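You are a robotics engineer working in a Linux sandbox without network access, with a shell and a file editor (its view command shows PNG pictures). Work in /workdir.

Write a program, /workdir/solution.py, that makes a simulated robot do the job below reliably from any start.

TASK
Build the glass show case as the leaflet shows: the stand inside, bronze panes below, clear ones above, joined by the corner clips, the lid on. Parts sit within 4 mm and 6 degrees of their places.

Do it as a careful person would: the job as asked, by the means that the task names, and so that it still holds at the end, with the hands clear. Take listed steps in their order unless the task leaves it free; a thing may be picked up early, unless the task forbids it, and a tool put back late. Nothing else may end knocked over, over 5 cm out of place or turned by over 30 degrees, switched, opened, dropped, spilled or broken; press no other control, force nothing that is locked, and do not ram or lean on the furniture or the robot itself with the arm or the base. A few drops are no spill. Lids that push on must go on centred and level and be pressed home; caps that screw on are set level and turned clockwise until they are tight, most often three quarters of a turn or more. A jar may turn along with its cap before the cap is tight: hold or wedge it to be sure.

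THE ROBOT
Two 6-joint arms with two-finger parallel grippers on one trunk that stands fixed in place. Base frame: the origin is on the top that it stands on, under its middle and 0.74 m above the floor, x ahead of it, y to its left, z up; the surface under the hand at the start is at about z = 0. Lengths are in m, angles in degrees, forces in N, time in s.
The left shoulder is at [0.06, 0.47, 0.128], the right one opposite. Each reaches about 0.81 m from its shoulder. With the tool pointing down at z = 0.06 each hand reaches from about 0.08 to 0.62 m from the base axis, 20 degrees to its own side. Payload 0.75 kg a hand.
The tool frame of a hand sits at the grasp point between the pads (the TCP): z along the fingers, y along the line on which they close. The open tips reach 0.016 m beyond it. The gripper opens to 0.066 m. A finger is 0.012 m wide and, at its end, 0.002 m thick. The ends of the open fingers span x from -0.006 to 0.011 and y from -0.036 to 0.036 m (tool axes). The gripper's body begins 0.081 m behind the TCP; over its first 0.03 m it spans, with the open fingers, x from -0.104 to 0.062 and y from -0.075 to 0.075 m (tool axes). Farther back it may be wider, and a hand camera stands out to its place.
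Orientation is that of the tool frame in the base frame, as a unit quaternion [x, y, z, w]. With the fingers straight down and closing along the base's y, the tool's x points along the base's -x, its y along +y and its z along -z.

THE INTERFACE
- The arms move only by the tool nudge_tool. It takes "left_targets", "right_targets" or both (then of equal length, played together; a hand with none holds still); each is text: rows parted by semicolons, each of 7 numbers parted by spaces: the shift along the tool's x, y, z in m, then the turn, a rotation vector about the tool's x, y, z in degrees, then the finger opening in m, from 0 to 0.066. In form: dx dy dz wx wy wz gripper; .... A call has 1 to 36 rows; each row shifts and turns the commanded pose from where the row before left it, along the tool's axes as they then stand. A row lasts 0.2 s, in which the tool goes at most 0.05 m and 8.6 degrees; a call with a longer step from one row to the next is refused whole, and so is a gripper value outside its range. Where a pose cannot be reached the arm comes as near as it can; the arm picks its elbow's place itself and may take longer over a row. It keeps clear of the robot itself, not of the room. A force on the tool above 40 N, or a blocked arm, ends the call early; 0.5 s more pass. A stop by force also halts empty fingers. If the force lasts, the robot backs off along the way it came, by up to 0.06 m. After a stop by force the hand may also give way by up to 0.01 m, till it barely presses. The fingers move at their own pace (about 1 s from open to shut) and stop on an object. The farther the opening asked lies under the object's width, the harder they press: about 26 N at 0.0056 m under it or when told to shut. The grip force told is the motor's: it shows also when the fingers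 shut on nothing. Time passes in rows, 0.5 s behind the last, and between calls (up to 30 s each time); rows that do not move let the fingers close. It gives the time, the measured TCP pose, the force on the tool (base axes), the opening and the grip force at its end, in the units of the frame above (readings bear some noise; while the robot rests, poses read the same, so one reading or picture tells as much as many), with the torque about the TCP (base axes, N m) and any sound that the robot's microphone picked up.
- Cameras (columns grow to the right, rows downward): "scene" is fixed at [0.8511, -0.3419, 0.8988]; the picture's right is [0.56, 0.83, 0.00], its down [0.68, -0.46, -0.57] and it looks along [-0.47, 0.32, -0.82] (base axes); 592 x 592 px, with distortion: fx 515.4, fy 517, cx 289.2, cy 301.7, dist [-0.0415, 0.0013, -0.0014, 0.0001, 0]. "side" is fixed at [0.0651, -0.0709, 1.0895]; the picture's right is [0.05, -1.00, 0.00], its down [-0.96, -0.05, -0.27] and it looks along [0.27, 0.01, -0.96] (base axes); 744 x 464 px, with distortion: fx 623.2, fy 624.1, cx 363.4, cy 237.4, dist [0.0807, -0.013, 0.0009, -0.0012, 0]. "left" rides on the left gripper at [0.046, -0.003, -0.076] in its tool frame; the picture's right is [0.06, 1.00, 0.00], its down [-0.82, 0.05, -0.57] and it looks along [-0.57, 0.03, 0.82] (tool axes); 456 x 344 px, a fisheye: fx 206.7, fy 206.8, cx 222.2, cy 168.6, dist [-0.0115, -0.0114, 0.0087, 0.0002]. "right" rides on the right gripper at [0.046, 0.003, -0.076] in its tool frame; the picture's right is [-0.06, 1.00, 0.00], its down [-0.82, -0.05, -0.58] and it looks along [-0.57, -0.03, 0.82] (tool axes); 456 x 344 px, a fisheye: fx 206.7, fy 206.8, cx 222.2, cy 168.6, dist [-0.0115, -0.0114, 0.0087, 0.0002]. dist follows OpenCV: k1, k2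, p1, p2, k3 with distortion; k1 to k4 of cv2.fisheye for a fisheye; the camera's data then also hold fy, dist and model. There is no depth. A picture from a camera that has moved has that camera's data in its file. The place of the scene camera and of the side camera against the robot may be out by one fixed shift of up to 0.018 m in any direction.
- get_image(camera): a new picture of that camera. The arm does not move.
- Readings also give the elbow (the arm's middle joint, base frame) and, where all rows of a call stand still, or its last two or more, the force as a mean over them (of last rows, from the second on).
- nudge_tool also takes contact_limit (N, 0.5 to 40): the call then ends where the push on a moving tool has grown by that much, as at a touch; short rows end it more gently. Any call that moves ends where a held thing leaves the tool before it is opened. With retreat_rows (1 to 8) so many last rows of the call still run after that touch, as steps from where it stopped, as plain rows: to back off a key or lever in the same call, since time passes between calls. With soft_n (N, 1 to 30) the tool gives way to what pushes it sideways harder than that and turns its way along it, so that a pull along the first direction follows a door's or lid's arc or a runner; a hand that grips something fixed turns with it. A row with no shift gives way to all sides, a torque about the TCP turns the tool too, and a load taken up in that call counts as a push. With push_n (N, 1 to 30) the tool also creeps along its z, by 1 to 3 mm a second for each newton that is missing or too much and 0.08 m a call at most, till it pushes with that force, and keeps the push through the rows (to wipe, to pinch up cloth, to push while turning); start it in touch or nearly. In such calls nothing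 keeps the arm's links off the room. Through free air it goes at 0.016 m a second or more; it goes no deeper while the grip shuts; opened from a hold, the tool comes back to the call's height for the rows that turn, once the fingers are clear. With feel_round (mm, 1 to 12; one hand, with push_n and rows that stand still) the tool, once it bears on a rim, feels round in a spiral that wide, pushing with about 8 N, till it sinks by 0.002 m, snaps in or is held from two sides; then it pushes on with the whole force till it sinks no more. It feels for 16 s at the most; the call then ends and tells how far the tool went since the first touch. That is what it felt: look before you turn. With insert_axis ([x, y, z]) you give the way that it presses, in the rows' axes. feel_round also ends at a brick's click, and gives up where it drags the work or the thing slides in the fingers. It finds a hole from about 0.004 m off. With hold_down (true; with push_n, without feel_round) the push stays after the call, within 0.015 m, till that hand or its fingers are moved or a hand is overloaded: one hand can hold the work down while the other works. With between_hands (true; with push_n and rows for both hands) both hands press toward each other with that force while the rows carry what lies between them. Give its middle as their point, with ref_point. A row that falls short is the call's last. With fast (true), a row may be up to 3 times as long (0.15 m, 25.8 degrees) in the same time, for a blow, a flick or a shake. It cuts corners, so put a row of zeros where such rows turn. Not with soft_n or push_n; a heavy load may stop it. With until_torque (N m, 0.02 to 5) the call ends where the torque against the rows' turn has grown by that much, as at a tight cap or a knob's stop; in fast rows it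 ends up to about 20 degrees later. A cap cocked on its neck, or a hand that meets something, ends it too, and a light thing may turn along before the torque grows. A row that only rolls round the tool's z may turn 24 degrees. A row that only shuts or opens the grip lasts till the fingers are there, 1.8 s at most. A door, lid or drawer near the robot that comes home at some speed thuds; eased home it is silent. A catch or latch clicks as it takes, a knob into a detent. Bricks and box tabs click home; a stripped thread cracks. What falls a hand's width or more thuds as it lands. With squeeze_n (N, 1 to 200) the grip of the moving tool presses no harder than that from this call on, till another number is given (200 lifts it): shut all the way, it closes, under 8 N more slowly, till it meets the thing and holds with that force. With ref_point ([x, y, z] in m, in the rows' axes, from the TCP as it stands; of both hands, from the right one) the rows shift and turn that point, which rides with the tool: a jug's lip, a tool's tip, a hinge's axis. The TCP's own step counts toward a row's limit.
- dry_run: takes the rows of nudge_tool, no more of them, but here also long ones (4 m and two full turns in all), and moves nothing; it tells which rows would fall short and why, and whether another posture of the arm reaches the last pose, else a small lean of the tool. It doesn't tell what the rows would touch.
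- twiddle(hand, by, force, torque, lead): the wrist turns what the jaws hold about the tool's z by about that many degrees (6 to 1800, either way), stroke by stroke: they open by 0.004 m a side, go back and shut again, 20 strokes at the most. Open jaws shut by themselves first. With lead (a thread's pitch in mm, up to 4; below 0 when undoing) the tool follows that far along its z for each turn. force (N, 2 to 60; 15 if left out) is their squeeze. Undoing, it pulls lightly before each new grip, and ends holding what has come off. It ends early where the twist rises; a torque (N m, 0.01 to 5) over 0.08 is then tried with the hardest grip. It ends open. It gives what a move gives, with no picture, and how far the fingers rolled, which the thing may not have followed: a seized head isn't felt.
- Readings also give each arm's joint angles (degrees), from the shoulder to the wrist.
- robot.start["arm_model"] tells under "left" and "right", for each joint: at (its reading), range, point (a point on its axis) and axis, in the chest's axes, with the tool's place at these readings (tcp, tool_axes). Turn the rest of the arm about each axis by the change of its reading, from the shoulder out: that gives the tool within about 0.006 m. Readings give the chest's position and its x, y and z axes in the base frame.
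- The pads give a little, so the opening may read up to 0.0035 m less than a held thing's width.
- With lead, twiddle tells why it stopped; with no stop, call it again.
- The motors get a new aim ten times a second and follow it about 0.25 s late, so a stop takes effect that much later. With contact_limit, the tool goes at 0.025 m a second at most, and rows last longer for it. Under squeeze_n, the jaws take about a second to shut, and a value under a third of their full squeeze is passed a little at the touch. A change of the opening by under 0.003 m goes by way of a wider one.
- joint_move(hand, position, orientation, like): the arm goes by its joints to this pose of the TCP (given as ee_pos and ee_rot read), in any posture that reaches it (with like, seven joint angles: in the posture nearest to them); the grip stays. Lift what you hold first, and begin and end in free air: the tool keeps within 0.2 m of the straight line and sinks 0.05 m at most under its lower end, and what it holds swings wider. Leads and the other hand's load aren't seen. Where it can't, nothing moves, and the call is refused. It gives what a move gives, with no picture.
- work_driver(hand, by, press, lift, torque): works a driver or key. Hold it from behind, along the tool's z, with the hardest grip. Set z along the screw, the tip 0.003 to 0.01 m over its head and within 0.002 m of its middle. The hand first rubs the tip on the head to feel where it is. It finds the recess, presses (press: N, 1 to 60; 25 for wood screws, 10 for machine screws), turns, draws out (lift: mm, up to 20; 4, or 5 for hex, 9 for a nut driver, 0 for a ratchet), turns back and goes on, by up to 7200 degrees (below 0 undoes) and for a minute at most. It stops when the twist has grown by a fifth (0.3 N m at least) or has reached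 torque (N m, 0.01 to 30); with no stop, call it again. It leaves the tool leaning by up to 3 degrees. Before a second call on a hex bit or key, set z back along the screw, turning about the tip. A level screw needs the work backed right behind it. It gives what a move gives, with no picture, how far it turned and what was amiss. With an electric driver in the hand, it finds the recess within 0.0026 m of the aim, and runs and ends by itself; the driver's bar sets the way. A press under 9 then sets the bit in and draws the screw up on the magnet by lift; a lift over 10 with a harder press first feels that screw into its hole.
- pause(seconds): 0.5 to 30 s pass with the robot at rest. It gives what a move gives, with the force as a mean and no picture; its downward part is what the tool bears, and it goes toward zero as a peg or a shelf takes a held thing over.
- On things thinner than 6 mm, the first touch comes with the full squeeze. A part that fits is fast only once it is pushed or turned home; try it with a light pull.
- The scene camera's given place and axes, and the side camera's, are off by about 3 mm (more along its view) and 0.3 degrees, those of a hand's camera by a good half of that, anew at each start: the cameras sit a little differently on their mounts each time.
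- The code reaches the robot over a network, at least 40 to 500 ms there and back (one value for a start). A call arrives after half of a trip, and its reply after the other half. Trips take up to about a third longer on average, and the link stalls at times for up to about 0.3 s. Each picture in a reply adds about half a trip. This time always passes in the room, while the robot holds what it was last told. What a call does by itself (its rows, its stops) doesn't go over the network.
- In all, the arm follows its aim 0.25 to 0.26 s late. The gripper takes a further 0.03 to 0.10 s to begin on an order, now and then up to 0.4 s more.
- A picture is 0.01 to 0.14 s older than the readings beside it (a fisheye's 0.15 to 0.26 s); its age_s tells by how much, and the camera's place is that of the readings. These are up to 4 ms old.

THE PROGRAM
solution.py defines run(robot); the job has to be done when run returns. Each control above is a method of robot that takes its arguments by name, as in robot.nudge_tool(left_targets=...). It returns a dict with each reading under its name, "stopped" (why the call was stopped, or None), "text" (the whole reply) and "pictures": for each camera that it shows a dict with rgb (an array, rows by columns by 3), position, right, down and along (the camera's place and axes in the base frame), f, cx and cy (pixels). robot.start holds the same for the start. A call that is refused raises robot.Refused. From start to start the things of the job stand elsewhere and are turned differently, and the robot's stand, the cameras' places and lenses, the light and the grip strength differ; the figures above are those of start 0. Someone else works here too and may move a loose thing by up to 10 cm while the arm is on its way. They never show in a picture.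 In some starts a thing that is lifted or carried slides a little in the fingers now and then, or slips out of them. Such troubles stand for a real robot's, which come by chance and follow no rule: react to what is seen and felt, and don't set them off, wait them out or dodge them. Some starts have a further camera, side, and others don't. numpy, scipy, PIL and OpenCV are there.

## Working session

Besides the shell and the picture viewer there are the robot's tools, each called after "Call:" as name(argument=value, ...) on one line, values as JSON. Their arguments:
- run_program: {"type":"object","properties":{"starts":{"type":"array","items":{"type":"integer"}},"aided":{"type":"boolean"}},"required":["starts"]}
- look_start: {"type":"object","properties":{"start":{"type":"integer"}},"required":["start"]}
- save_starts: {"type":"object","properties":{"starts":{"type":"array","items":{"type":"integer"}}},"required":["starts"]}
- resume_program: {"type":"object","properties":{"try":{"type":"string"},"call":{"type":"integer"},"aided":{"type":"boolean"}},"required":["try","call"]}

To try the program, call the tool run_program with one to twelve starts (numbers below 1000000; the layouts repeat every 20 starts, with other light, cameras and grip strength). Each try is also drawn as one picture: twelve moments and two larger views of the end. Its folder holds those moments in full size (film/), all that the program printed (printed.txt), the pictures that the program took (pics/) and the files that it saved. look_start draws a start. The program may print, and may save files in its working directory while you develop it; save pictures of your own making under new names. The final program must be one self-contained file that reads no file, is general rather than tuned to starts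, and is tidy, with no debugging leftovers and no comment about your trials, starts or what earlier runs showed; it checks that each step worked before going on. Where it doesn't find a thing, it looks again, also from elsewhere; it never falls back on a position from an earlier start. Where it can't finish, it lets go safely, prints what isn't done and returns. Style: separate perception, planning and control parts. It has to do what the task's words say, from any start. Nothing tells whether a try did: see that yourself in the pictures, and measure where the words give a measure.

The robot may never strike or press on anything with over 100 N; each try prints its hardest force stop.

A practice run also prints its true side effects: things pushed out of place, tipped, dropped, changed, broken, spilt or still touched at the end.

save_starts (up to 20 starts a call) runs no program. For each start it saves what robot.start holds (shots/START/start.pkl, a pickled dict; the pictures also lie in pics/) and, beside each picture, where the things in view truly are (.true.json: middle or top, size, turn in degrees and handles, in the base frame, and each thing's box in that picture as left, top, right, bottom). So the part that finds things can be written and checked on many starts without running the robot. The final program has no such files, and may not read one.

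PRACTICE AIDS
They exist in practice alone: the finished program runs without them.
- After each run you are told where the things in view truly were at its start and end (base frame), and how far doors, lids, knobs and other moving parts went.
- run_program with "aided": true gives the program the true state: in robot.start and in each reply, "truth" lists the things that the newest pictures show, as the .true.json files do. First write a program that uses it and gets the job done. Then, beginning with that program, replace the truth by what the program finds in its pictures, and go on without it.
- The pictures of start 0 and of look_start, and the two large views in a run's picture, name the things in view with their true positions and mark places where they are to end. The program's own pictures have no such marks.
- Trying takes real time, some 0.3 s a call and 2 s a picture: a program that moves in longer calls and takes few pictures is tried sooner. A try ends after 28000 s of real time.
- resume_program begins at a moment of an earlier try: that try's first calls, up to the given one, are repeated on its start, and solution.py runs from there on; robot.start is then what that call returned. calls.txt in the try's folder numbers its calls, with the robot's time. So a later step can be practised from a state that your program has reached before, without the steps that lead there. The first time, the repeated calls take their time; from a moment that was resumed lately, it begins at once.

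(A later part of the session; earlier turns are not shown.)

Call:
run_program(starts=[20,41,62,84,106,128,149,170,192,213,237,259], aided=true)

```text
start 20: the program ran to its end; ended at 28 s after 16 calls; force stops 0; side effects: none; picture: runs/016_start20/film.png
truly, at the start (base frame, m): display stand middle [0.545, 0.352, 0.019], turned 83.0 degrees; case lid middle [0.364, -0.406, 0.037], turned -104.0 degrees; bronze pane middle [0.31, 0.175, 0.07], turned -90.0 degrees; clear pane middle [0.31, -0.175, 0.07], turned -90.0 degrees; corner clip middle [0.347, 0.368, 0.031], turned 16.0 degrees; bronze pane middle [0.352, 0.175, 0.07], turned -90.0 degrees; clear pane middle [0.352, -0.175, 0.07], turned -90.0 degrees; corner clip middle [0.307, 0.288, 0.031], turned 73.0 degrees; bronze pane middle [0.394, 0.175, 0.07], turned -90.0 degrees; clear pane middle [0.394, -0.175, 0.07], turned -90.0 degrees; corner clip middle [0.425, 0.382, 0.031], turned 103.0 degrees; bronze pane middle [0.436, 0.175, 0.07], turned -90.0 degrees; clear pane middle [0.436, -0.175, 0.07], turned -90.0 degrees; corner clip middle [0.389, 0.309, 0.031], turned -12.0 degrees; case plinth middle [0.305, 0.0, 0.029], turned -90.0 degrees; show case job board middle [0.335, 0.0, 0.016], turned -90.0 degrees
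truly, at the end (base frame, m): display stand middle [0.545, 0.352, 0.019], turned 83.0 degrees; case lid middle [0.364, -0.406, 0.037], turned -104.0 degrees; bronze pane middle [0.31, 0.175, 0.07], turned -90.0 degrees; clear pane middle [0.31, -0.175, 0.07], turned -90.0 degrees; corner clip middle [0.347, 0.368, 0.031], turned 16.0 degrees; bronze pane middle [0.352, 0.175, 0.07], turned -90.0 degrees; clear pane middle [0.352, -0.175, 0.07], turned -90.0 degrees; corner clip middle [0.307, 0.288, 0.031], turned 73.0 degrees; bronze pane middle [0.394, 0.175, 0.07], turned -90.0 degrees; clear pane middle [0.394, -0.175, 0.07], turned -90.0 degrees; corner clip middle [0.425, 0.382, 0.031], turned 103.0 degrees; bronze pane middle [0.436, 0.175, 0.07], turned -90.0 degrees; clear pane middle [0.436, -0.175, 0.07], turned -90.0 degrees; corner clip middle [0.389, 0.309, 0.031], turned -12.0 degrees; show case leaflet middle [0.61, -0.33, 0.133], turned -90.0 degrees; case plinth middle [0.305, 0.0, 0.029], turned -90.0 degrees
calls 16 real 52 in calls 36

start 41: the program ran to its end; ended at 26 s after 16 calls; force stops 0; side effects: none; picture: runs/016_start41/film.png
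truly, at the start (base frame, m): display stand middle [0.382, 0.41, 0.019], turned -172.0 degrees; case lid middle [0.307, -0.423, 0.037], turned -4.0 degrees; bronze pane middle [0.26, 0.125, 0.07], turned -90.0 degrees; clear pane middle [0.26, -0.225, 0.07], turned -90.0 degrees; corner clip middle [0.182, 0.337, 0.031], turned 101.0 degrees; bronze pane middle [0.302, 0.125, 0.07], turned -90.0 degrees; clear pane middle [0.302, -0.225, 0.07], turned -90.0 degrees; corner clip middle [0.229, 0.251, 0.031], turned -44.0 degrees; bronze pane middle [0.344, 0.125, 0.07], turned -90.0 degrees; clear pane middle [0.344, -0.225, 0.07], turned -90.0 degrees; corner clip middle [0.339, 0.406, 0.014], turned 151.0 degrees; bronze pane middle [0.386, 0.125, 0.07], turned -90.0 degrees; clear pane middle [0.386, -0.225, 0.07], turned -90.0 degrees; corner clip middle [0.335, 0.245, 0.031], turned 180.0 degrees; show case leaflet middle [0.56, -0.38, 0.133], turned -90.0 degrees; case plinth middle [0.255, -0.05, 0.029], turned -90.0 degrees
truly, at the end (base frame, m): display stand middle [0.382, 0.41, 0.019], turned -172.0 degrees; case lid middle [0.307, -0.423, 0.037], turned -4.0 degrees; bronze pane middle [0.26, 0.125, 0.07], turned -90.0 degrees; clear pane middle [0.26, -0.225, 0.07], turned -90.0 degrees; corner clip middle [0.182, 0.337, 0.031], turned 101.0 degrees; bronze pane middle [0.302, 0.125, 0.07], turned -90.0 degrees; clear pane middle [0.302, -0.225, 0.07], turned -90.0 degrees; corner clip middle [0.229, 0.251, 0.031], turned -44.0 degrees; bronze pane middle [0.344, 0.125, 0.07], turned -90.0 degrees; clear pane middle [0.344, -0.225, 0.07], turned -90.0 degrees; corner clip middle [0.339, 0.406, 0.014], turned 151.0 degrees; bronze pane middle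 [0.386, 0.125, 0.07], turned -90.0 degrees; clear pane middle [0.386, -0.225, 0.07], turned -90.0 degrees; corner clip middle [0.335, 0.245, 0.031], turned 180.0 degrees; show case leaflet middle [0.56, -0.38, 0.133], turned -90.0 degrees; case plinth middle [0.255, -0.05, 0.029], turned -90.0 degrees
calls 16 real 51 in calls 36

start 62: the program ran to its end; ended at 29 s after 16 calls; force stops 0; side effects: none; picture: runs/016_start62/film.png
truly, at the start (base frame, m): display stand middle [0.499, 0.326, 0.049], turned -139.0 degrees; case lid middle [0.325, -0.379, 0.037], turned 57.0 degrees; bronze pane middle [0.31, 0.175, 0.07], turned -90.0 degrees; clear pane middle [0.31, -0.175, 0.07], turned -90.0 degrees; corner clip middle [0.309, 0.406, 0.031], turned 150.0 degrees; bronze pane middle [0.352, 0.175, 0.07], turned -90.0 degrees; clear pane middle [0.352, -0.175, 0.07], turned -90.0 degrees; corner clip middle [0.29, 0.303, 0.031], turned 177.0 degrees; bronze pane middle [0.394, 0.175, 0.07], turned -90.0 degrees; clear pane middle [0.394, -0.175, 0.07], turned -90.0 degrees; corner clip middle [0.393, 0.444, 0.008], turned 158.0 degrees; bronze pane middle [0.436, 0.175, 0.07], turned -90.0 degrees; clear pane middle [0.436, -0.175, 0.07], turned -90.0 degrees; corner clip middle [0.403, 0.357, 0.031], turned -133.0 degrees; case plinth middle [0.305, 0.0, 0.029], turned -90.0 degrees; show case job board middle [0.335, 0.0, 0.016], turned -90.0 degrees
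truly, at the end (base frame, m): display stand middle [0.499, 0.326, 0.049], turned -139.0 degrees; case lid middle [0.325, -0.379, 0.037], turned 57.0 degrees; bronze pane middle [0.31, 0.175, 0.07], turned -90.0 degrees; clear pane middle [0.31, -0.175, 0.07], turned -90.0 degrees; corner clip middle [0.309, 0.406, 0.031], turned 150.0 degrees; bronze pane middle [0.352, 0.175, 0.07], turned -90.0 degrees; clear pane middle [0.352, -0.175, 0.07], turned -90.0 degrees; corner clip middle [0.29, 0.303, 0.031], turned 177.0 degrees; bronze pane middle [0.394, 0.175, 0.07], turned -90.0 degrees; clear pane middle [0.394, -0.175, 0.07], turned -90.0 degrees; corner clip middle [0.393, 0.444, 0.008], turned 158.0 degrees; bronze pane middle [0.436, 0.175, 0.07], turned -90.0 degrees; clear pane middle [0.436, -0.175, 0.07], turned -90.0 degrees; corner clip middle [0.403, 0.357, 0.031], turned -133.0 degrees; case plinth middle [0.305, 0.0, 0.029], turned -90.0 degrees; show case leaflet middle [0.61, -0.33, 0.133], turned -90.0 degrees
calls 16 real 50 in calls 37

start 84: the program ran to its end; ended at 31 s after 16 calls; force stops 0; side effects: none; picture: runs/016_start84/film.png
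truly, at the start (base frame, m): display stand middle [0.443, 0.265, 0.049], turned 168.0 degrees; case lid middle [0.29, -0.473, 0.036], turned -127.0 degrees; bronze pane middle [0.26, 0.125, 0.07], turned -90.0 degrees; clear pane middle [0.26, -0.225, 0.07], turned -90.0 degrees; corner clip middle [0.318, 0.399, 0.016], turned -166.0 degrees; bronze pane middle [0.302, 0.125, 0.07], turned -90.0 degrees; clear pane middle [0.302, -0.225, 0.07], turned -90.0 degrees; corner clip middle [0.229, 0.248, 0.031], turned -92.0 degrees; bronze pane middle [0.344, 0.125, 0.07], turned -90.0 degrees; clear pane middle [0.344, -0.225, 0.07], turned -90.0 degrees; corner clip middle [0.336, 0.339, 0.031], turned 29.0 degrees; bronze pane middle [0.386, 0.125, 0.07], turned -90.0 degrees; clear pane middle [0.386, -0.225, 0.07], turned -90.0 degrees; corner clip middle [0.34, 0.235, 0.031], turned -44.0 degrees; case plinth middle [0.255, -0.05, 0.029], turned -90.0 degrees; show case job board middle [0.285, -0.05, 0.016], turned -90.0 degrees
truly, at the end (base frame, m): display stand middle [0.443, 0.265, 0.049], turned 168.0 degrees; case lid middle [0.29, -0.473, 0.036], turned -127.0 degrees; bronze pane middle [0.26, 0.125, 0.07], turned -90.0 degrees; clear pane middle [0.26, -0.225, 0.07], turned -90.0 degrees; corner clip middle [0.318, 0.399, 0.016], turned -166.0 degrees; bronze pane middle [0.302, 0.125, 0.07], turned -90.0 degrees; clear pane middle [0.302, -0.225, 0.07], turned -90.0 degrees; corner clip middle [0.229, 0.248, 0.031], turned -92.0 degrees; bronze pane middle [0.344, 0.125, 0.07], turned -90.0 degrees; clear pane middle [0.344, -0.225, 0.07], turned -90.0 degrees; corner clip middle [0.336, 0.339, 0.031], turned 29.0 degrees; bronze pane middle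 [0.386, 0.125, 0.07], turned -90.0 degrees; clear pane middle [0.386, -0.225, 0.07], turned -90.0 degrees; corner clip middle [0.34, 0.235, 0.031], turned -44.0 degrees; show case leaflet middle [0.561, -0.398, 0.133], turned -90.0 degrees; case plinth middle [0.255, -0.05, 0.029], turned -90.0 degrees
calls 16 real 43 in calls 35

start 106: the program ran to its end; ended at 28 s after 16 calls; force stops 0; side effects: none; picture: runs/016_start106/film.png
truly, at the start (base frame, m): display stand middle [0.43, 0.455, 0.019], turned 178.0 degrees; case lid middle [0.335, -0.414, 0.037], turned -177.0 degrees; bronze pane middle [0.31, 0.175, 0.07], turned -90.0 degrees; clear pane middle [0.31, -0.175, 0.07], turned -90.0 degrees; corner clip middle [0.262, 0.402, 0.031], turned -24.0 degrees; bronze pane middle [0.352, 0.175, 0.07], turned -90.0 degrees; clear pane middle [0.352, -0.175, 0.07], turned -90.0 degrees; corner clip middle [0.267, 0.344, 0.031], turned -167.0 degrees; bronze pane middle [0.394, 0.175, 0.07], turned -90.0 degrees; clear pane middle [0.394, -0.175, 0.07], turned -90.0 degrees; corner clip middle [0.333, 0.419, 0.031], turned -50.0 degrees; bronze pane middle [0.436, 0.175, 0.07], turned -90.0 degrees; clear pane middle [0.436, -0.175, 0.07], turned -90.0 degrees; corner clip middle [0.334, 0.331, 0.031], turned -52.0 degrees; case plinth middle [0.305, 0.0, 0.029], turned -90.0 degrees; show case job board middle [0.335, 0.0, 0.016], turned -90.0 degrees
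truly, at the end (base frame, m): display stand middle [0.43, 0.455, 0.019], turned 178.0 degrees; case lid middle [0.335, -0.414, 0.037], turned -177.0 degrees; bronze pane middle [0.31, 0.175, 0.07], turned -90.0 degrees; clear pane middle [0.31, -0.175, 0.07], turned -90.0 degrees; corner clip middle [0.262, 0.402, 0.031], turned -24.0 degrees; bronze pane middle [0.352, 0.175, 0.07], turned -90.0 degrees; clear pane middle [0.352, -0.175, 0.07], turned -90.0 degrees; corner clip middle [0.267, 0.344, 0.031], turned -167.0 degrees; bronze pane middle [0.394, 0.175, 0.07], turned -90.0 degrees; clear pane middle [0.394, -0.175, 0.07], turned -90.0 degrees; corner clip middle [0.333, 0.419, 0.031], turned -50.0 degrees; bronze pane middle [0.436, 0.175, 0.07], turned -90.0 degrees; clear pane middle [0.436, -0.175, 0.07], turned -90.0 degrees; corner clip middle [0.334, 0.331, 0.031], turned -52.0 degrees; show case leaflet middle [0.61, -0.33, 0.133], turned -90.0 degrees; case plinth middle [0.305, 0.0, 0.029], turned -90.0 degrees
calls 16 real 41 in calls 33

start 128: the program ran to its end; ended at 27 s after 16 calls; force stops 0; side effects: none; picture: runs/016_start128/film.png
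truly, at the start (base frame, m): display stand middle [0.445, 0.239, 0.049], turned -21.0 degrees; case lid middle [0.342, -0.467, 0.037], turned -144.0 degrees; bronze pane middle [0.26, 0.125, 0.07], turned -90.0 degrees; clear pane middle [0.26, -0.225, 0.07], turned -90.0 degrees; corner clip middle [0.223, 0.323, 0.031], turned 51.0 degrees; bronze pane middle [0.302, 0.125, 0.07], turned -90.0 degrees; clear pane middle [0.302, -0.225, 0.07], turned -90.0 degrees; corner clip middle [0.266, 0.254, 0.031], turned 100.0 degrees; bronze pane middle [0.344, 0.125, 0.07], turned -90.0 degrees; clear pane middle [0.344, -0.225, 0.07], turned -90.0 degrees; corner clip middle [0.294, 0.412, 0.008], turned -169.0 degrees; bronze pane middle [0.386, 0.125, 0.07], turned -90.0 degrees; clear pane middle [0.386, -0.225, 0.07], turned -90.0 degrees; corner clip middle [0.345, 0.289, 0.031], turned -28.0 degrees; case plinth middle [0.255, -0.05, 0.029], turned -90.0 degrees; show case job board middle [0.285, -0.05, 0.016], turned -90.0 degrees
truly, at the end (base frame, m): display stand middle [0.445, 0.239, 0.049], turned -21.0 degrees; case lid middle [0.342, -0.467, 0.037], turned -144.0 degrees; bronze pane middle [0.26, 0.125, 0.07], turned -90.0 degrees; clear pane middle [0.26, -0.225, 0.07], turned -90.0 degrees; corner clip middle [0.223, 0.323, 0.031], turned 51.0 degrees; bronze pane middle [0.302, 0.125, 0.07], turned -90.0 degrees; clear pane middle [0.302, -0.225, 0.07], turned -90.0 degrees; corner clip middle [0.266, 0.254, 0.031], turned 100.0 degrees; bronze pane middle [0.344, 0.125, 0.07], turned -90.0 degrees; clear pane middle [0.344, -0.225, 0.07], turned -90.0 degrees; corner clip middle [0.294, 0.412, 0.008], turned -169.0 degrees; bronze pane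 middle [0.386, 0.125, 0.07], turned -90.0 degrees; clear pane middle [0.386, -0.225, 0.07], turned -90.0 degrees; corner clip middle [0.345, 0.289, 0.031], turned -28.0 degrees; show case leaflet middle [0.56, -0.38, 0.133], turned -90.0 degrees; case plinth middle [0.255, -0.05, 0.029], turned -90.0 degrees
calls 16 real 42 in calls 32

start 149: the program ran to its end; ended at 35 s after 16 calls; force stops 0; side effects: none; picture: runs/016_start149/film.png
truly, at the start (base frame, m): display stand middle [0.387, 0.254, 0.049], turned 132.0 degrees; case lid middle [0.298, -0.485, 0.034], turned 1.0 degrees; bronze pane middle [0.26, 0.125, 0.07], turned -90.0 degrees; clear pane middle [0.26, -0.225, 0.07], turned -90.0 degrees; corner clip middle [0.242, 0.396, 0.016], turned 174.0 degrees; bronze pane middle [0.302, 0.125, 0.07], turned -90.0 degrees; clear pane middle [0.302, -0.225, 0.07], turned -90.0 degrees; corner clip middle [0.196, 0.269, 0.031], turned 113.0 degrees; bronze pane middle [0.344, 0.125, 0.07], turned -90.0 degrees; clear pane middle [0.344, -0.225, 0.07], turned -90.0 degrees; corner clip middle [0.303, 0.39, 0.016], turned -145.0 degrees; bronze pane middle [0.386, 0.125, 0.07], turned -90.0 degrees; clear pane middle [0.386, -0.225, 0.07], turned -90.0 degrees; corner clip middle [0.316, 0.264, 0.031], turned -144.0 degrees; case plinth middle [0.255, -0.05, 0.029], turned -90.0 degrees; show case job board middle [0.285, -0.05, 0.016], turned -90.0 degrees
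truly, at the end (base frame, m): display stand middle [0.387, 0.254, 0.049], turned 132.0 degrees; case lid middle [0.298, -0.485, 0.034], turned 1.0 degrees; bronze pane middle [0.26, 0.125, 0.07], turned -90.0 degrees; clear pane middle [0.26, -0.225, 0.07], turned -90.0 degrees; corner clip middle [0.242, 0.396, 0.016], turned 174.0 degrees; bronze pane middle [0.302, 0.125, 0.07], turned -90.0 degrees; clear pane middle [0.302, -0.225, 0.07], turned -90.0 degrees; corner clip middle [0.196, 0.269, 0.031], turned 113.0 degrees; bronze pane middle [0.344, 0.125, 0.07], turned -90.0 degrees; clear pane middle [0.344, -0.225, 0.07], turned -90.0 degrees; corner clip middle [0.303, 0.39, 0.016], turned -145.0 degrees; bronze pane middle [0.386, 0.125, 0.07], turned -90.0 degrees; clear pane middle [0.386, -0.225, 0.07], turned -90.0 degrees; corner clip middle [0.316, 0.264, 0.031], turned -144.0 degrees; show case leaflet middle [0.56, -0.38, 0.133], turned -90.0 degrees; case plinth middle [0.255, -0.05, 0.029], turned -90.0 degrees
calls 16 real 52 in calls 38

start 170: the program ran to its end; ended at 2 s after 2 calls; force stops 0; side effects: none; picture: runs/016_start170/film.png
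truly, at the start (base frame, m): display stand middle [0.404, 0.319, 0.049], turned 61.0 degrees; case lid middle [0.31, -0.426, 0.037], turned 129.0 degrees; bronze pane middle [0.26, 0.125, 0.07], turned -90.0 degrees; clear pane middle [0.26, -0.225, 0.07], turned -90.0 degrees; corner clip middle [0.206, 0.407, 0.014], turned 24.0 degrees; bronze pane middle [0.302, 0.125, 0.07], turned -90.0 degrees; clear pane middle [0.302, -0.225, 0.07], turned -90.0 degrees; corner clip middle [0.243, 0.293, 0.031], turned 100.0 degrees; bronze pane middle [0.344, 0.125, 0.07], turned -90.0 degrees; clear pane middle [0.344, -0.225, 0.07], turned -90.0 degrees; corner clip middle [0.375, 0.403, 0.016], turned 120.0 degrees; bronze pane middle [0.386, 0.125, 0.07], turned -90.0 degrees; clear pane middle [0.386, -0.225, 0.07], turned -90.0 degrees; corner clip middle [0.324, 0.269, 0.031], turned 102.0 degrees; show case leaflet middle [0.56, -0.38, 0.133], turned -90.0 degrees; case plinth middle [0.255, -0.05, 0.029], turned -90.0 degrees
truly, at the end (base frame, m): display stand middle [0.404, 0.319, 0.049], turned 61.0 degrees; case lid middle [0.31, -0.426, 0.037], turned 129.0 degrees; bronze pane middle [0.26, 0.125, 0.07], turned -90.0 degrees; clear pane middle [0.26, -0.225, 0.07], turned -90.0 degrees; corner clip middle [0.206, 0.407, 0.014], turned 24.0 degrees; bronze pane middle [0.302, 0.125, 0.07], turned -90.0 degrees; clear pane middle [0.302, -0.225, 0.07], turned -90.0 degrees; corner clip middle [0.243, 0.293, 0.031], turned 100.0 degrees; bronze pane middle [0.344, 0.125, 0.07], turned -90.0 degrees; clear pane middle [0.344, -0.225, 0.07], turned -90.0 degrees; corner clip middle [0.375, 0.403, 0.016], turned 120.0 degrees; bronze pane middle [0.386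, 0.125, 0.07], turned -90.0 degrees; clear pane middle [0.386, -0.225, 0.07], turned -90.0 degrees; corner clip middle [0.324, 0.269, 0.031], turned 102.0 degrees; show case leaflet middle [0.56, -0.38, 0.133], turned -90.0 degrees; case plinth middle [0.255, -0.05, 0.029], turned -90.0 degrees
Traceback (most recent call last):
  File "solution.py", line 297, in camera
    return self.tool(joints, x) @ self.seat(x)
           ~~~~~~~~~^^^^^^^^^^^
  File "solution.py", line 291, in tool
    return self.links(joints, x)[-1]
           ~~~~~~~~~~^^^^^^^^^^^
  File "solution.py", line 288, in links
    return self.base(x) @ self.arm.links(joints + self.bend(joints, x))
           ~~~~~~~~~^^^
  File "solution.py", line 281, in base
    return self.rough_base @ motion(self.terms(x)[0])
           ~~~~~~~~~~~~~~~~^~~~~~~~~~~~~~~~~~~~~~~~~~
ValueError: matmul: Input operand 0 does not have enough dimensions (has 0, gufunc core with signature (n?,k),(k,m?)->(n?,m?) requires 1)
calls 2 real 7 in calls 3

start 192: the program ran to its end; ended at 28 s after 16 calls; force stops 0; side effects: none; picture: runs/016_start192/film.png
truly, at the start (base frame, m): display stand middle [0.535, 0.374, 0.034], turned -126.0 degrees; case lid middle [0.382, -0.412, 0.037], turned 113.0 degrees; bronze pane middle [0.31, 0.175, 0.07], turned -90.0 degrees; clear pane middle [0.31, -0.175, 0.07], turned -90.0 degrees; corner clip middle [0.315, 0.4, 0.031], turned 103.0 degrees; bronze pane middle [0.352, 0.175, 0.07], turned -90.0 degrees; clear pane middle [0.352, -0.175, 0.07], turned -90.0 degrees; corner clip middle [0.291, 0.3, 0.031], turned 137.0 degrees; bronze pane middle [0.394, 0.175, 0.07], turned -90.0 degrees; clear pane middle [0.394, -0.175, 0.07], turned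 -90.0 degrees; corner clip middle [0.364, 0.415, 0.031], turned 15.0 degrees; bronze pane middle [0.436, 0.175, 0.07], turned -90.0 degrees; clear pane middle [0.436, -0.175, 0.07], turned -90.0 degrees; corner clip middle [0.385, 0.295, 0.031], turned -180.0 degrees; case plinth middle [0.305, 0.0, 0.029], turned -90.0 degrees; show case job board middle [0.335, 0.0, 0.016], turned -90.0 degrees
truly, at the end (base frame, m): display stand middle [0.535, 0.374, 0.034], turned -126.0 degrees; case lid middle [0.382, -0.412, 0.037], turned 113.0 degrees; bronze pane middle [0.31, 0.175, 0.07], turned -90.0 degrees; clear pane middle [0.31, -0.175, 0.07], turned -90.0 degrees; corner clip middle [0.315, 0.4, 0.031], turned 103.0 degrees; bronze pane middle [0.352, 0.175, 0.07], turned -90.0 degrees; clear pane middle [0.352, -0.175, 0.07], turned -90.0 degrees; corner clip middle [0.291, 0.3, 0.031], turned 137.0 degrees; bronze pane middle [0.394, 0.175, 0.07], turned -90.0 degrees; clear pane middle [0.394, -0.175, 0.07], turned -90.0 degrees; corner clip middle [0.364, 0.415, 0.031], turned 15.0 degrees; bronze pane middle [0.436, 0.175, 0.07], turned -90.0 degrees; clear pane middle [0.436, -0.175, 0.07], turned -90.0 degrees; corner clip middle [0.385, 0.295, 0.031], turned -180.0 degrees; show case leaflet middle [0.61, -0.33, 0.133], turned -90.0 degrees; case plinth middle [0.305, 0.0, 0.029], turned -90.0 degrees
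calls 16 real 50 in calls 37

start 213: the program ran to its end; ended at 32 s after 16 calls; force stops 0; side effects: none; picture: runs/016_start213/film.png
truly, at the start (base frame, m): display stand middle [0.387, 0.245, 0.049], turned -174.0 degrees; case lid middle [0.299, -0.396, 0.037], turned -170.0 degrees; bronze pane middle [0.26, 0.125, 0.07], turned -90.0 degrees; clear pane middle [0.26, -0.225, 0.07], turned -90.0 degrees; corner clip middle [0.197, 0.36, 0.031], turned -75.0 degrees; bronze pane middle [0.302, 0.125, 0.07], turned -90.0 degrees; clear pane middle [0.302, -0.225, 0.07], turned -90.0 degrees; corner clip middle [0.226, 0.309, 0.031], turned -135.0 degrees; bronze pane middle [0.344, 0.125, 0.07], turned -90.0 degrees; clear pane middle [0.344, -0.225, 0.07], turned -90.0 degrees; corner clip middle [0.288, 0.402, 0.016], turned -77.0 degrees; bronze pane middle [0.386, 0.125, 0.07], turned -90.0 degrees; clear pane middle [0.386, -0.225, 0.07], turned -90.0 degrees; corner clip middle [0.356, 0.343, 0.031], turned -90.0 degrees; show case leaflet middle [0.568, -0.363, 0.133], turned -90.0 degrees; case plinth middle [0.255, -0.05, 0.029], turned -90.0 degrees
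truly, at the end (base frame, m): display stand middle [0.387, 0.245, 0.049], turned -174.0 degrees; case lid middle [0.299, -0.396, 0.037], turned -170.0 degrees; bronze pane middle [0.26, 0.125, 0.07], turned -90.0 degrees; clear pane middle [0.26, -0.225, 0.07], turned -90.0 degrees; corner clip middle [0.197, 0.36, 0.031], turned -75.0 degrees; bronze pane middle [0.302, 0.125, 0.07], turned -90.0 degrees; clear pane middle [0.302, -0.225, 0.07], turned -90.0 degrees; corner clip middle [0.226, 0.309, 0.031], turned -135.0 degrees; bronze pane middle [0.344, 0.125, 0.07], turned -90.0 degrees; clear pane middle [0.344, -0.225, 0.07], turned -90.0 degrees; corner clip middle [0.288, 0.402, 0.016], turned -77.0 degrees; bronze pane middle [0.386, 0.125, 0.07], turned -90.0 degrees; clear pane middle [0.386, -0.225, 0.07], turned -90.0 degrees; corner clip middle [0.356, 0.343, 0.031], turned -90.0 degrees; show case leaflet middle [0.568, -0.363, 0.133], turned -90.0 degrees; case plinth middle [0.255, -0.05, 0.029], turned -90.0 degrees
calls 16 real 49 in calls 38

start 237: the program ran to its end; ended at 32 s after 16 calls; force stops 0; side effects: none; picture: runs/016_start237/film.png
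truly, at the start (base frame, m): display stand middle [0.428, 0.26, 0.049], turned -84.0 degrees; case lid middle [0.342, -0.484, 0.035], turned -116.0 degrees; bronze pane middle [0.26, 0.125, 0.07], turned -90.0 degrees; clear pane middle [0.26, -0.225, 0.07], turned -90.0 degrees; corner clip middle [0.273, 0.356, 0.031], turned -56.0 degrees; bronze pane middle [0.302, 0.125, 0.07], turned -90.0 degrees; clear pane middle [0.302, -0.225, 0.07], turned -90.0 degrees; corner clip middle [0.277, 0.243, 0.031], turned -134.0 degrees; bronze pane middle [0.344, 0.125, 0.07], turned -90.0 degrees; clear pane middle [0.344, -0.225, 0.07], turned -90.0 degrees; corner clip middle [0.36, 0.402, 0.016], turned 51.0 degrees; bronze pane middle [0.386, 0.125, 0.07], turned -90.0 degrees; clear pane middle [0.386, -0.225, 0.07], turned -90.0 degrees; corner clip middle [0.335, 0.245, 0.031], turned 180.0 degrees; show case leaflet middle [0.56, -0.38, 0.133], turned -90.0 degrees; case plinth middle [0.255, -0.05, 0.029], turned -90.0 degrees
truly, at the end (base frame, m): display stand middle [0.428, 0.26, 0.049], turned -84.0 degrees; case lid middle [0.342, -0.484, 0.035], turned -116.0 degrees; bronze pane middle [0.26, 0.125, 0.07], turned -90.0 degrees; clear pane middle [0.26, -0.225, 0.07], turned -90.0 degrees; corner clip middle [0.273, 0.356, 0.031], turned -56.0 degrees; bronze pane middle [0.302, 0.125, 0.07], turned -90.0 degrees; clear pane middle [0.302, -0.225, 0.07], turned -90.0 degrees; corner clip middle [0.277, 0.243, 0.031], turned -134.0 degrees; bronze pane middle [0.344, 0.125, 0.07], turned -90.0 degrees; clear pane middle [0.344, -0.225, 0.07], turned -90.0 degrees; corner clip middle [0.36, 0.402, 0.016], turned 51.0 degrees; bronze pane middle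 [0.386, 0.125, 0.07], turned -90.0 degrees; clear pane middle [0.386, -0.225, 0.07], turned -90.0 degrees; corner clip middle [0.335, 0.245, 0.031], turned 180.0 degrees; show case leaflet middle [0.56, -0.38, 0.133], turned -90.0 degrees; case plinth middle [0.255, -0.05, 0.029], turned -90.0 degrees
calls 16 real 62 in calls 41

start 259: the program ran to its end; ended at 26 s after 16 calls; force stops 0; side effects: none; picture: runs/016_start259/film.png
truly, at the start (base frame, m): display stand middle [0.47, 0.348, 0.034], turned -51.0 degrees; case lid middle [0.292, -0.464, 0.037], turned 142.0 degrees; bronze pane middle [0.26, 0.125, 0.07], turned -90.0 degrees; clear pane middle [0.26, -0.225, 0.07], turned -90.0 degrees; corner clip middle [0.214, 0.33, 0.031], turned -32.0 degrees; bronze pane middle [0.302, 0.125, 0.07], turned -90.0 degrees; clear pane middle [0.302, -0.225, 0.07], turned -90.0 degrees; corner clip middle [0.292, 0.225, 0.031], turned -80.0 degrees; bronze pane middle [0.344, 0.125, 0.07], turned -90.0 degrees; clear pane middle [0.344, -0.225, 0.07], turned -90.0 degrees; corner clip middle [0.314, 0.408, 0.016], turned -70.0 degrees; bronze pane middle [0.386, 0.125, 0.07], turned -90.0 degrees; clear pane middle [0.386, -0.225, 0.07], turned -90.0 degrees; corner clip middle [0.335, 0.245, 0.031], turned -180.0 degrees; case plinth middle [0.255, -0.05, 0.029], turned -90.0 degrees; show case job board middle [0.285, -0.05, 0.016], turned -90.0 degrees
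truly, at the end (base frame, m): display stand middle [0.47, 0.348, 0.034], turned -51.0 degrees; case lid middle [0.292, -0.464, 0.037], turned 142.0 degrees; bronze pane middle [0.26, 0.125, 0.07], turned -90.0 degrees; clear pane middle [0.26, -0.225, 0.07], turned -90.0 degrees; corner clip middle [0.214, 0.33, 0.031], turned -32.0 degrees; bronze pane middle [0.302, 0.125, 0.07], turned -90.0 degrees; clear pane middle [0.302, -0.225, 0.07], turned -90.0 degrees; corner clip middle [0.292, 0.225, 0.031], turned -80.0 degrees; bronze pane middle [0.344, 0.125, 0.07], turned -90.0 degrees; clear pane middle [0.344, -0.225, 0.07], turned -90.0 degrees; corner clip middle [0.314, 0.408, 0.016], turned -70.0 degrees; bronze pane middle [0.386, 0.125, 0.07], turned -90.0 degrees; clear pane middle [0.386, -0.225, 0.07], turned -90.0 degrees; corner clip middle [0.335, 0.245, 0.031], turned -180.0 degrees; show case leaflet middle [0.561, -0.401, 0.133], turned -90.0 degrees; case plinth middle [0.255, -0.05, 0.029], turned -90.0 degrees
calls 16 real 47 in calls 34
```

```bash
cd /workdir; ls; ls src dev runs; wc -l src/*
```

```text
dev
pics
runs
shots
solution.py
src
start0
v
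dev:
V.pkl
base.py
cal.pkl
cal2.pkl
clipP.pkl
e1.py
e2.py
e3.py
e4.py
ed.py
hooks.py
ikfit.py
kin.py
lagfit.py
lib.py
lib_old.py
logger.py
meas.py
mk.sh
mkres.py
plan.py
remeas.py
res.py
servo.py
src_old
src_v1
src_v2
t.py
t10.py
t11.py
t12.py
t13.py
t14.py
t2.py
t3.py
t4.py
t5.py
t6.py
t7.py
t8.py
t9.py
truth.py
truthparts.py
vis0.py
x1.py
x2.py
x3.py
x4.py
x5.py
x6.py

runs:
002_start0
003_start0
004_start0
005_start0
006_start0
006_start5
006_start9
007_start0
008_start0
009_start3
010_start3
011_start3
012_start3
013_start3
014_start3
015_start3
016_start106
016_start128
016_start149
016_start170
016_start192
016_start20
016_start213
016_start237
016_start259
016_start41
016_start62
016_start84

src:
10_geometry.py
20_robot.py
30_tracker.py
40_shapes.py
50_world.py
60_planning.py
65_choices.py
70_control.py
80_job.py
  160 src/10_geometry.py
  156 src/20_robot.py
  267 src/30_tracker.py
  250 src/40_shapes.py
  169 src/50_world.py
  122 src/60_planning.py
  163 src/65_choices.py
  206 src/70_control.py
  208 src/80_job.py
 1701 total
```

```bash
cd /workdir; cat src/10_geometry* src/20_robot*
```

```text
"""Builds the glass show case: stand, bronze panes, corner clips, clear panes, lid.

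All planning is done in the case frame: its origin lies on the table under the plinth's middle,
its x runs along the racks, its y toward the bronze rack, its z up.
"""
import collections
import functools
import itertools

import cv2
import numpy as np
from scipy.ndimage import maximum_filter1d
from scipy.optimize import linear_sum_assignment
from scipy.sparse.csgraph import dijkstra
from scipy.spatial import ConvexHull
from scipy.spatial.transform import Rotation

# ======================================================================================
# Geometry
# ======================================================================================

MM = 1e-3
DEG = np.pi / 180
EX, EY, EZ = np.eye(3)


def rot(axis, angle):
    """Rotation matrix about a unit axis."""
    x, y, z = axis
    cross = np.array([[0, -z, y], [z, 0, -x], [-y, x, 0]], float)
    return np.eye(3) + np.sin(angle) * cross + (1 - np.cos(angle)) * cross @ cross


def frame(rotation=None, position=None):
    pose = np.eye(4)
    if rotation is not None:
        pose[:3, :3] = rotation
    if position is not None:
        pose[:3, 3] = position
    return pose


def shift(x, y, z):
    return frame(None, (x, y, z))


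def turn(axis, angle):
    return frame(rot(axis, angle))


def inverse(pose):
    return frame(pose[:3, :3].T, -pose[:3, :3].T @ pose[:3, 3])


def motion(step):
    """Pose from a shift and a rotation vector."""
    angle = np.sqrt(step[3:] @ step[3:])
    return frame(rot(step[3:] / angle, angle) if angle > 1e-12 else None, step[:3])


def motion_of(pose):
    return np.r_[pose[:3, 3], Rotation.from_matrix(pose[:3, :3]).as_rotvec()]


def apply(pose, points):
    return np.asarray(points) @ pose[:3, :3].T + pose[:3, 3]


def nudged(pose, step):
    """The pose shifted and turned about its own origin, along the outer frame's axes."""
    return frame(motion(step)[:3, :3] @ pose[:3, :3], pose[:3, 3] + step[:3])


def offset(pose, goal):
    """The step by which nudged() takes a pose to a goal."""
    return np.r_[goal[:3, 3] - pose[:3, 3], Rotation.from_matrix(goal[:3, :3] @ pose[:3, :3].T).as_rotvec()]


def raised(pose, height):
    return shift(0, 0, height) @ pose


def about(point, pose):
    """The same turn, made about a point."""
    return shift(*point) @ pose @ shift(*-np.asarray(point))


def swing(points):
    """For each point, the matrix that gives its travel from a small shift and turn about the origin."""
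    turning = np.cross(np.eye(3), np.asarray(points)[:, None]).transpose(0, 2, 1)
    return np.concatenate([np.broadcast_to(np.eye(3), turning.shape), turning], 2)


def mm_deg(*values):
    """Three lengths and three angles, in metres and radians."""
    return np.array(values) * np.repeat([MM, DEG], 3)


def unit(vectors):
    vectors = np.asarray(vectors, float)
    return vectors / (np.linalg.norm(vectors, axis=-1, keepdims=True) + 1e-12)


def corners(*spans):
    return np.array(list(itertools.product(*spans)), float)


def ring(radius, height, count=12):
    angles = np.arange(count) * 2 * np.pi / count
    return np.c_[radius * np.cos(angles), radius * np.sin(angles), np.full(count, height)]


class Body:
    """A union of convex pieces, each kept as its corner points and its bounding planes."""

    def __init__(self, points, planes, counts):
        self.points, self.planes, self.counts = points, planes, counts
        self.first_points, self.first_planes = (np.cumsum(counts, 0) - counts).T

    def at(self, pose):
        normals = self.planes[:, :3] @ pose[:3, :3].T
        levels = self.planes[:, 3:] - normals @ pose[:3, 3:]
        return Body(apply(pose, self.points), np.concatenate([normals, levels], 1), self.counts)

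    def gaps(self, other):
        """Lower bounds of the distances between the pieces of two bodies; below zero where they overlap."""
        return np.maximum(self.beyond_faces(other), other.beyond_faces(self).T)

    def beyond_faces(self, other):
        nearest = np.minimum.reduceat(self.planes[:, :3] @ other.points.T, other.first_points, axis=1)
        return np.maximum.reduceat(nearest + self.planes[:, 3:], self.first_planes, axis=0)

    def hides(self, eye, points, grown=0.0):
        """Which lines of sight from the eye pass through the body before they reach their points."""
        start = self.planes[:, :3] @ eye + self.planes[:, 3] - grown
        rate = (points - eye) @ self.planes[:, :3].T + 1e-13
        hit = -start / rate
        enter = np.maximum.reduceat(np.where(rate < 0, hit, 0), self.first_planes, axis=1)
        leave = np.minimum.reduceat(np.where(rate > 0, hit, 1), self.first_planes, axis=1)
        return (np.maximum(enter, 0) < np.minimum(leave, 1)).any(1)


def union(bodies):
    return Body(*(np.concatenate([getattr(body, name) for body in bodies]) for name in ("points", "planes", "counts")))


def hull(points_mm):
    points = np.asarray(points_mm, float) * MM
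    planes = np.unique(ConvexHull(points).equations.round(7), axis=0)
    return Body(points, planes, np.array([[len(points), len(planes)]]))


def box(xs, ys, zs):
    return hull(corners(xs, ys, zs))


def cylinder(radius, low, high, count=12):
    return hull(np.r_[ring(radius, low, count), ring(radius, high, count)])


# ======================================================================================
# The robot: kinematics, outline and calibration
# ======================================================================================

SIDES = ("left", "right")
WIDE_OPEN = 0.066
PAD = np.array([2.7, 0, 11]) * MM


class Arm:
    """One arm's kinematics in the base frame, as its motors read them."""

    AXES = (EZ, EY, EY, EZ, EY, EZ)
    LEVERS = np.array([(0, 0, 0), (0, 0, 0), (0.05955, 0, 0.3), (0, 0, 0.3), (0, 0, 0), (0, 0, 0)])
    HAND = 0.1998
    LOW = np.radians([-175, -104, 13, -175, -105, -175])
    HIGH = np.radians([175, 70, 178, 175, 126, 175])
    MASSES = ((1, 0.8, (0.042, 0, 0.21)), (2, 0.75, (0, 0, 0.165)), (5, 0.9, (-0.008, 0, 0.09)))

    def __init__(self, side, start):
        self.side = side
        self.shoulder = np.round(start["chest position"], 3) + start["arm_model"][side]["point"][1]
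        self.signs = np.array([-1, 1, 1, -1, 1, -1]) if side == "left" else np.ones(6)

    def links(self, joints):
        """The frames behind the six joints, and the tool's."""
        poses = [frame(None, self.shoulder)]
        for axis, angle, lever in zip(self.AXES, joints, self.LEVERS):
            poses.append(poses[-1] @ frame(rot(axis, angle), lever))
        return np.array(poses[1:] + [poses[-1] @ shift(0, 0, self.HAND)])

    def tool(self, joints):
        return self.links(joints)[-1]

    def axes(self, links):
        return np.einsum("nij,nj->ni", links[:6, :3, :3], self.AXES)

    def jacobian(self, joints):
        links = self.links(joints)
        axes = self.axes(links)
        return np.r_[np.cross(axes, links[6, :3, 3] - links[:6, :3, 3]).T, axes.T]

    def weight(self, joints):
        """The torque of the arm's own weight on each joint."""
        links = self.links(joints)
        axes, torque = self.axes(links), np.zeros(6)
        for link, mass, centre in self.MASSES:
            lever = (apply(links[link], centre) - links[:6, :3, 3]) * (np.arange(6) <= link)[:, None]
            torque += 9.81 * mass * (axes[:, 1] * lever[:, 0] - axes[:, 0] * lever[:, 1])
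        return torque

    def solve(self, pose):
        """The joints (elbow up, wrist bent forward) for a tool pose, or None if it is out of reach."""
        wrist = pose[:3, 3] - pose[:3, 2] * self.HAND - self.shoulder
        upper, fore = np.linalg.norm(self.LEVERS[2:4], axis=1)
        kink = np.arctan2(self.LEVERS[2, 0], self.LEVERS[2, 2])
        cosine = (wrist @ wrist - upper ** 2 - fore ** 2) / (2 * upper * fore)
        if abs(cosine) >= 1:
            return None
        bend = np.arccos(cosine)
        waist = np.arctan2(wrist[1], wrist[0])
        lean = np.arctan2(np.hypot(*wrist[:2]), wrist[2]) - np.arctan2(fore * np.sin(bend), upper + fore * cosine)
        rest = (rot(EZ, waist) @ rot(EY, lean + bend)).T @ pose[:3, :3]
        joints = np.array([waist, lean - kink, bend + kink, np.arctan2(rest[1, 2], rest[0, 2]),
                           np.arccos(np.clip(rest[2, 2], -1, 1)), np.arctan2(rest[2, 1], -rest[2, 0])])
        return joints if (joints > self.LOW).all() and (joints < self.HIGH).all() else None

    def read(self, reply):
        """The joints that agree best with both the read angles and the read tool pose."""
        joints = np.radians(np.delete(reply[self.side + "_joint angles"], 2)) * self.signs
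        pose = frame(Rotation.from_quat(reply[self.side + "_ee_rot"]).as_matrix(), reply[self.side + "_ee_pos"])
        trust = 1 / np.repeat([0.08 * MM, 0.06 * DEG], 3)
        rows = np.r_[self.jacobian(joints) * trust[:, None], np.eye(6) / (0.04 * DEG)]
        misses = np.r_[offset(self.tool(joints), pose) * trust, np.zeros(6)]
        return joints + np.linalg.lstsq(rows, misses, rcond=None)[0]


FINGER = union([
    hull([(x, y, 16.5) for x in (-2, 8) for y in (0, 2.3)] + [(x, y, -47) for x in (-24.5, 21) for y in (5, 29)]),
    hull([(x, y, z) for x, z in ((24, -43), (31, -47), (31, -57), (24, -81), (-30, -81), (-25, -47)) for y in (3, 31)])])
RAIL = box((-36, 30), (-75, 75), (-135, -79))
FRONT = union([RAIL, box((-106, -30), (-30, 30), (-150, -77)), box((30, 64), (-20, 20), (-110, -62))])
PALM = union([FRONT, box((-40, 40), (-40, 40), (-225, -135))])
TRUNK = cylinder(40, 0, 900, 8)
TURRET = cylinder(85, -128, 35, 8)
LIMBS = ((1, box((-35, 75), (-45, 45), (0, 330))), (2, box((-30, 30), (-42, 42), (0, 205))),
         (3, box((-24, 24), (-40, 40), (-95, 0))))


@functools.lru_cache(maxsize=None)
def fingers(width_mm):
    """Each finger's blade and root, in the tool frame."""
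    return union([FINGER.at(np.diag([1.0, side, 1, 1]) @ shift(0, width_mm * MM / 2, 0)) for side in (1, -1)])


def outline(links, width):
    """The moving body of an arm."""
    hand = union([fingers(round(width / MM)), PALM]).at(links[6])
    return union([hand] + [limb.at(links[index]) for index, limb in LIMBS])


class Calibration:
    """Where an arm truly is, in the case frame, when its motors read given angles.

    The unknowns are the pose of its foot, each joint's offset and give under weight, and its camera's seat.
    """

    SPREAD = np.r_[12 * MM, 12 * MM, 5 * MM, np.array([0.5, 0.5, 0.8]) * DEG, np.full(6, 2 * DEG),
                   np.array([0.01, 0.3, 0.3, 2, 2, 2]) * DEG, np.full(3, 1.7 * MM), np.full(3, 0.17 * DEG)]
    SEATS = {"left": motion(np.array([46.47, -2.71, -76.25, -489.7, -461.4, 1458.9]) * MM),
             "right": motion(np.array([46.45, 2.79, -76.64, -468.8, -497.9, 1574.3]) * MM)}

    def __init__(self, arm, base):
        self.arm, self.rough_base = arm, base
        self.x, self.covariance = np.zeros(len(self.SPREAD)), np.eye(len(self.SPREAD))

    def terms(self, x=None):
        return ((self.x if x is None else x) * self.SPREAD).reshape(4, 6)

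    def base(self, x=None):
        return self.rough_base @ motion(self.terms(x)[0])

    def bend(self, joints, x=None):
        _, offsets, give, _ = self.terms(x)
        return offsets + give * self.arm.weight(joints)

    def links(self, joints, x=None):
        return self.base(x) @ self.arm.links(joints + self.bend(joints, x))

    def tool(self, joints, x=None):
        return self.links(joints, x)[-1]

    def seat(self, x=None):
        return self.SEATS[self.arm.side] @ motion(self.terms(x)[3])

    def camera(self, joints, x=None):
        return self.tool(joints, x) @ self.seat(x)

    def solve(self, tool):
        """The joint readings at which the tool truly has this pose, or None."""
        true = self.arm.solve(inverse(self.base()) @ tool)
        return None if true is None else true - self.bend(true - self.terms()[1])

    def expect(self, predict, noise):
        """A pose predicted from the unknowns, its spread, and the gain that turns a fit of it into a lesson."""
        pose = predict(self.x)
        slopes = np.stack([motion_of(inverse(pose) @ predict(self.x + step)) / 0.01
                           for step in 0.01 * np.eye(len(self.x))], 1)
        spread = np.linalg.cholesky(slopes @ self.covariance @ slopes.T + np.diag(noise ** 2))
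        return pose, spread, self.covariance @ slopes.T @ np.linalg.inv(spread).T

    def learn(self, gain, fit):
        self.x = self.x + gain @ fit.x
        self.covariance = self.covariance - gain @ (np.eye(6) - fit.covariance) @ gain.T
```

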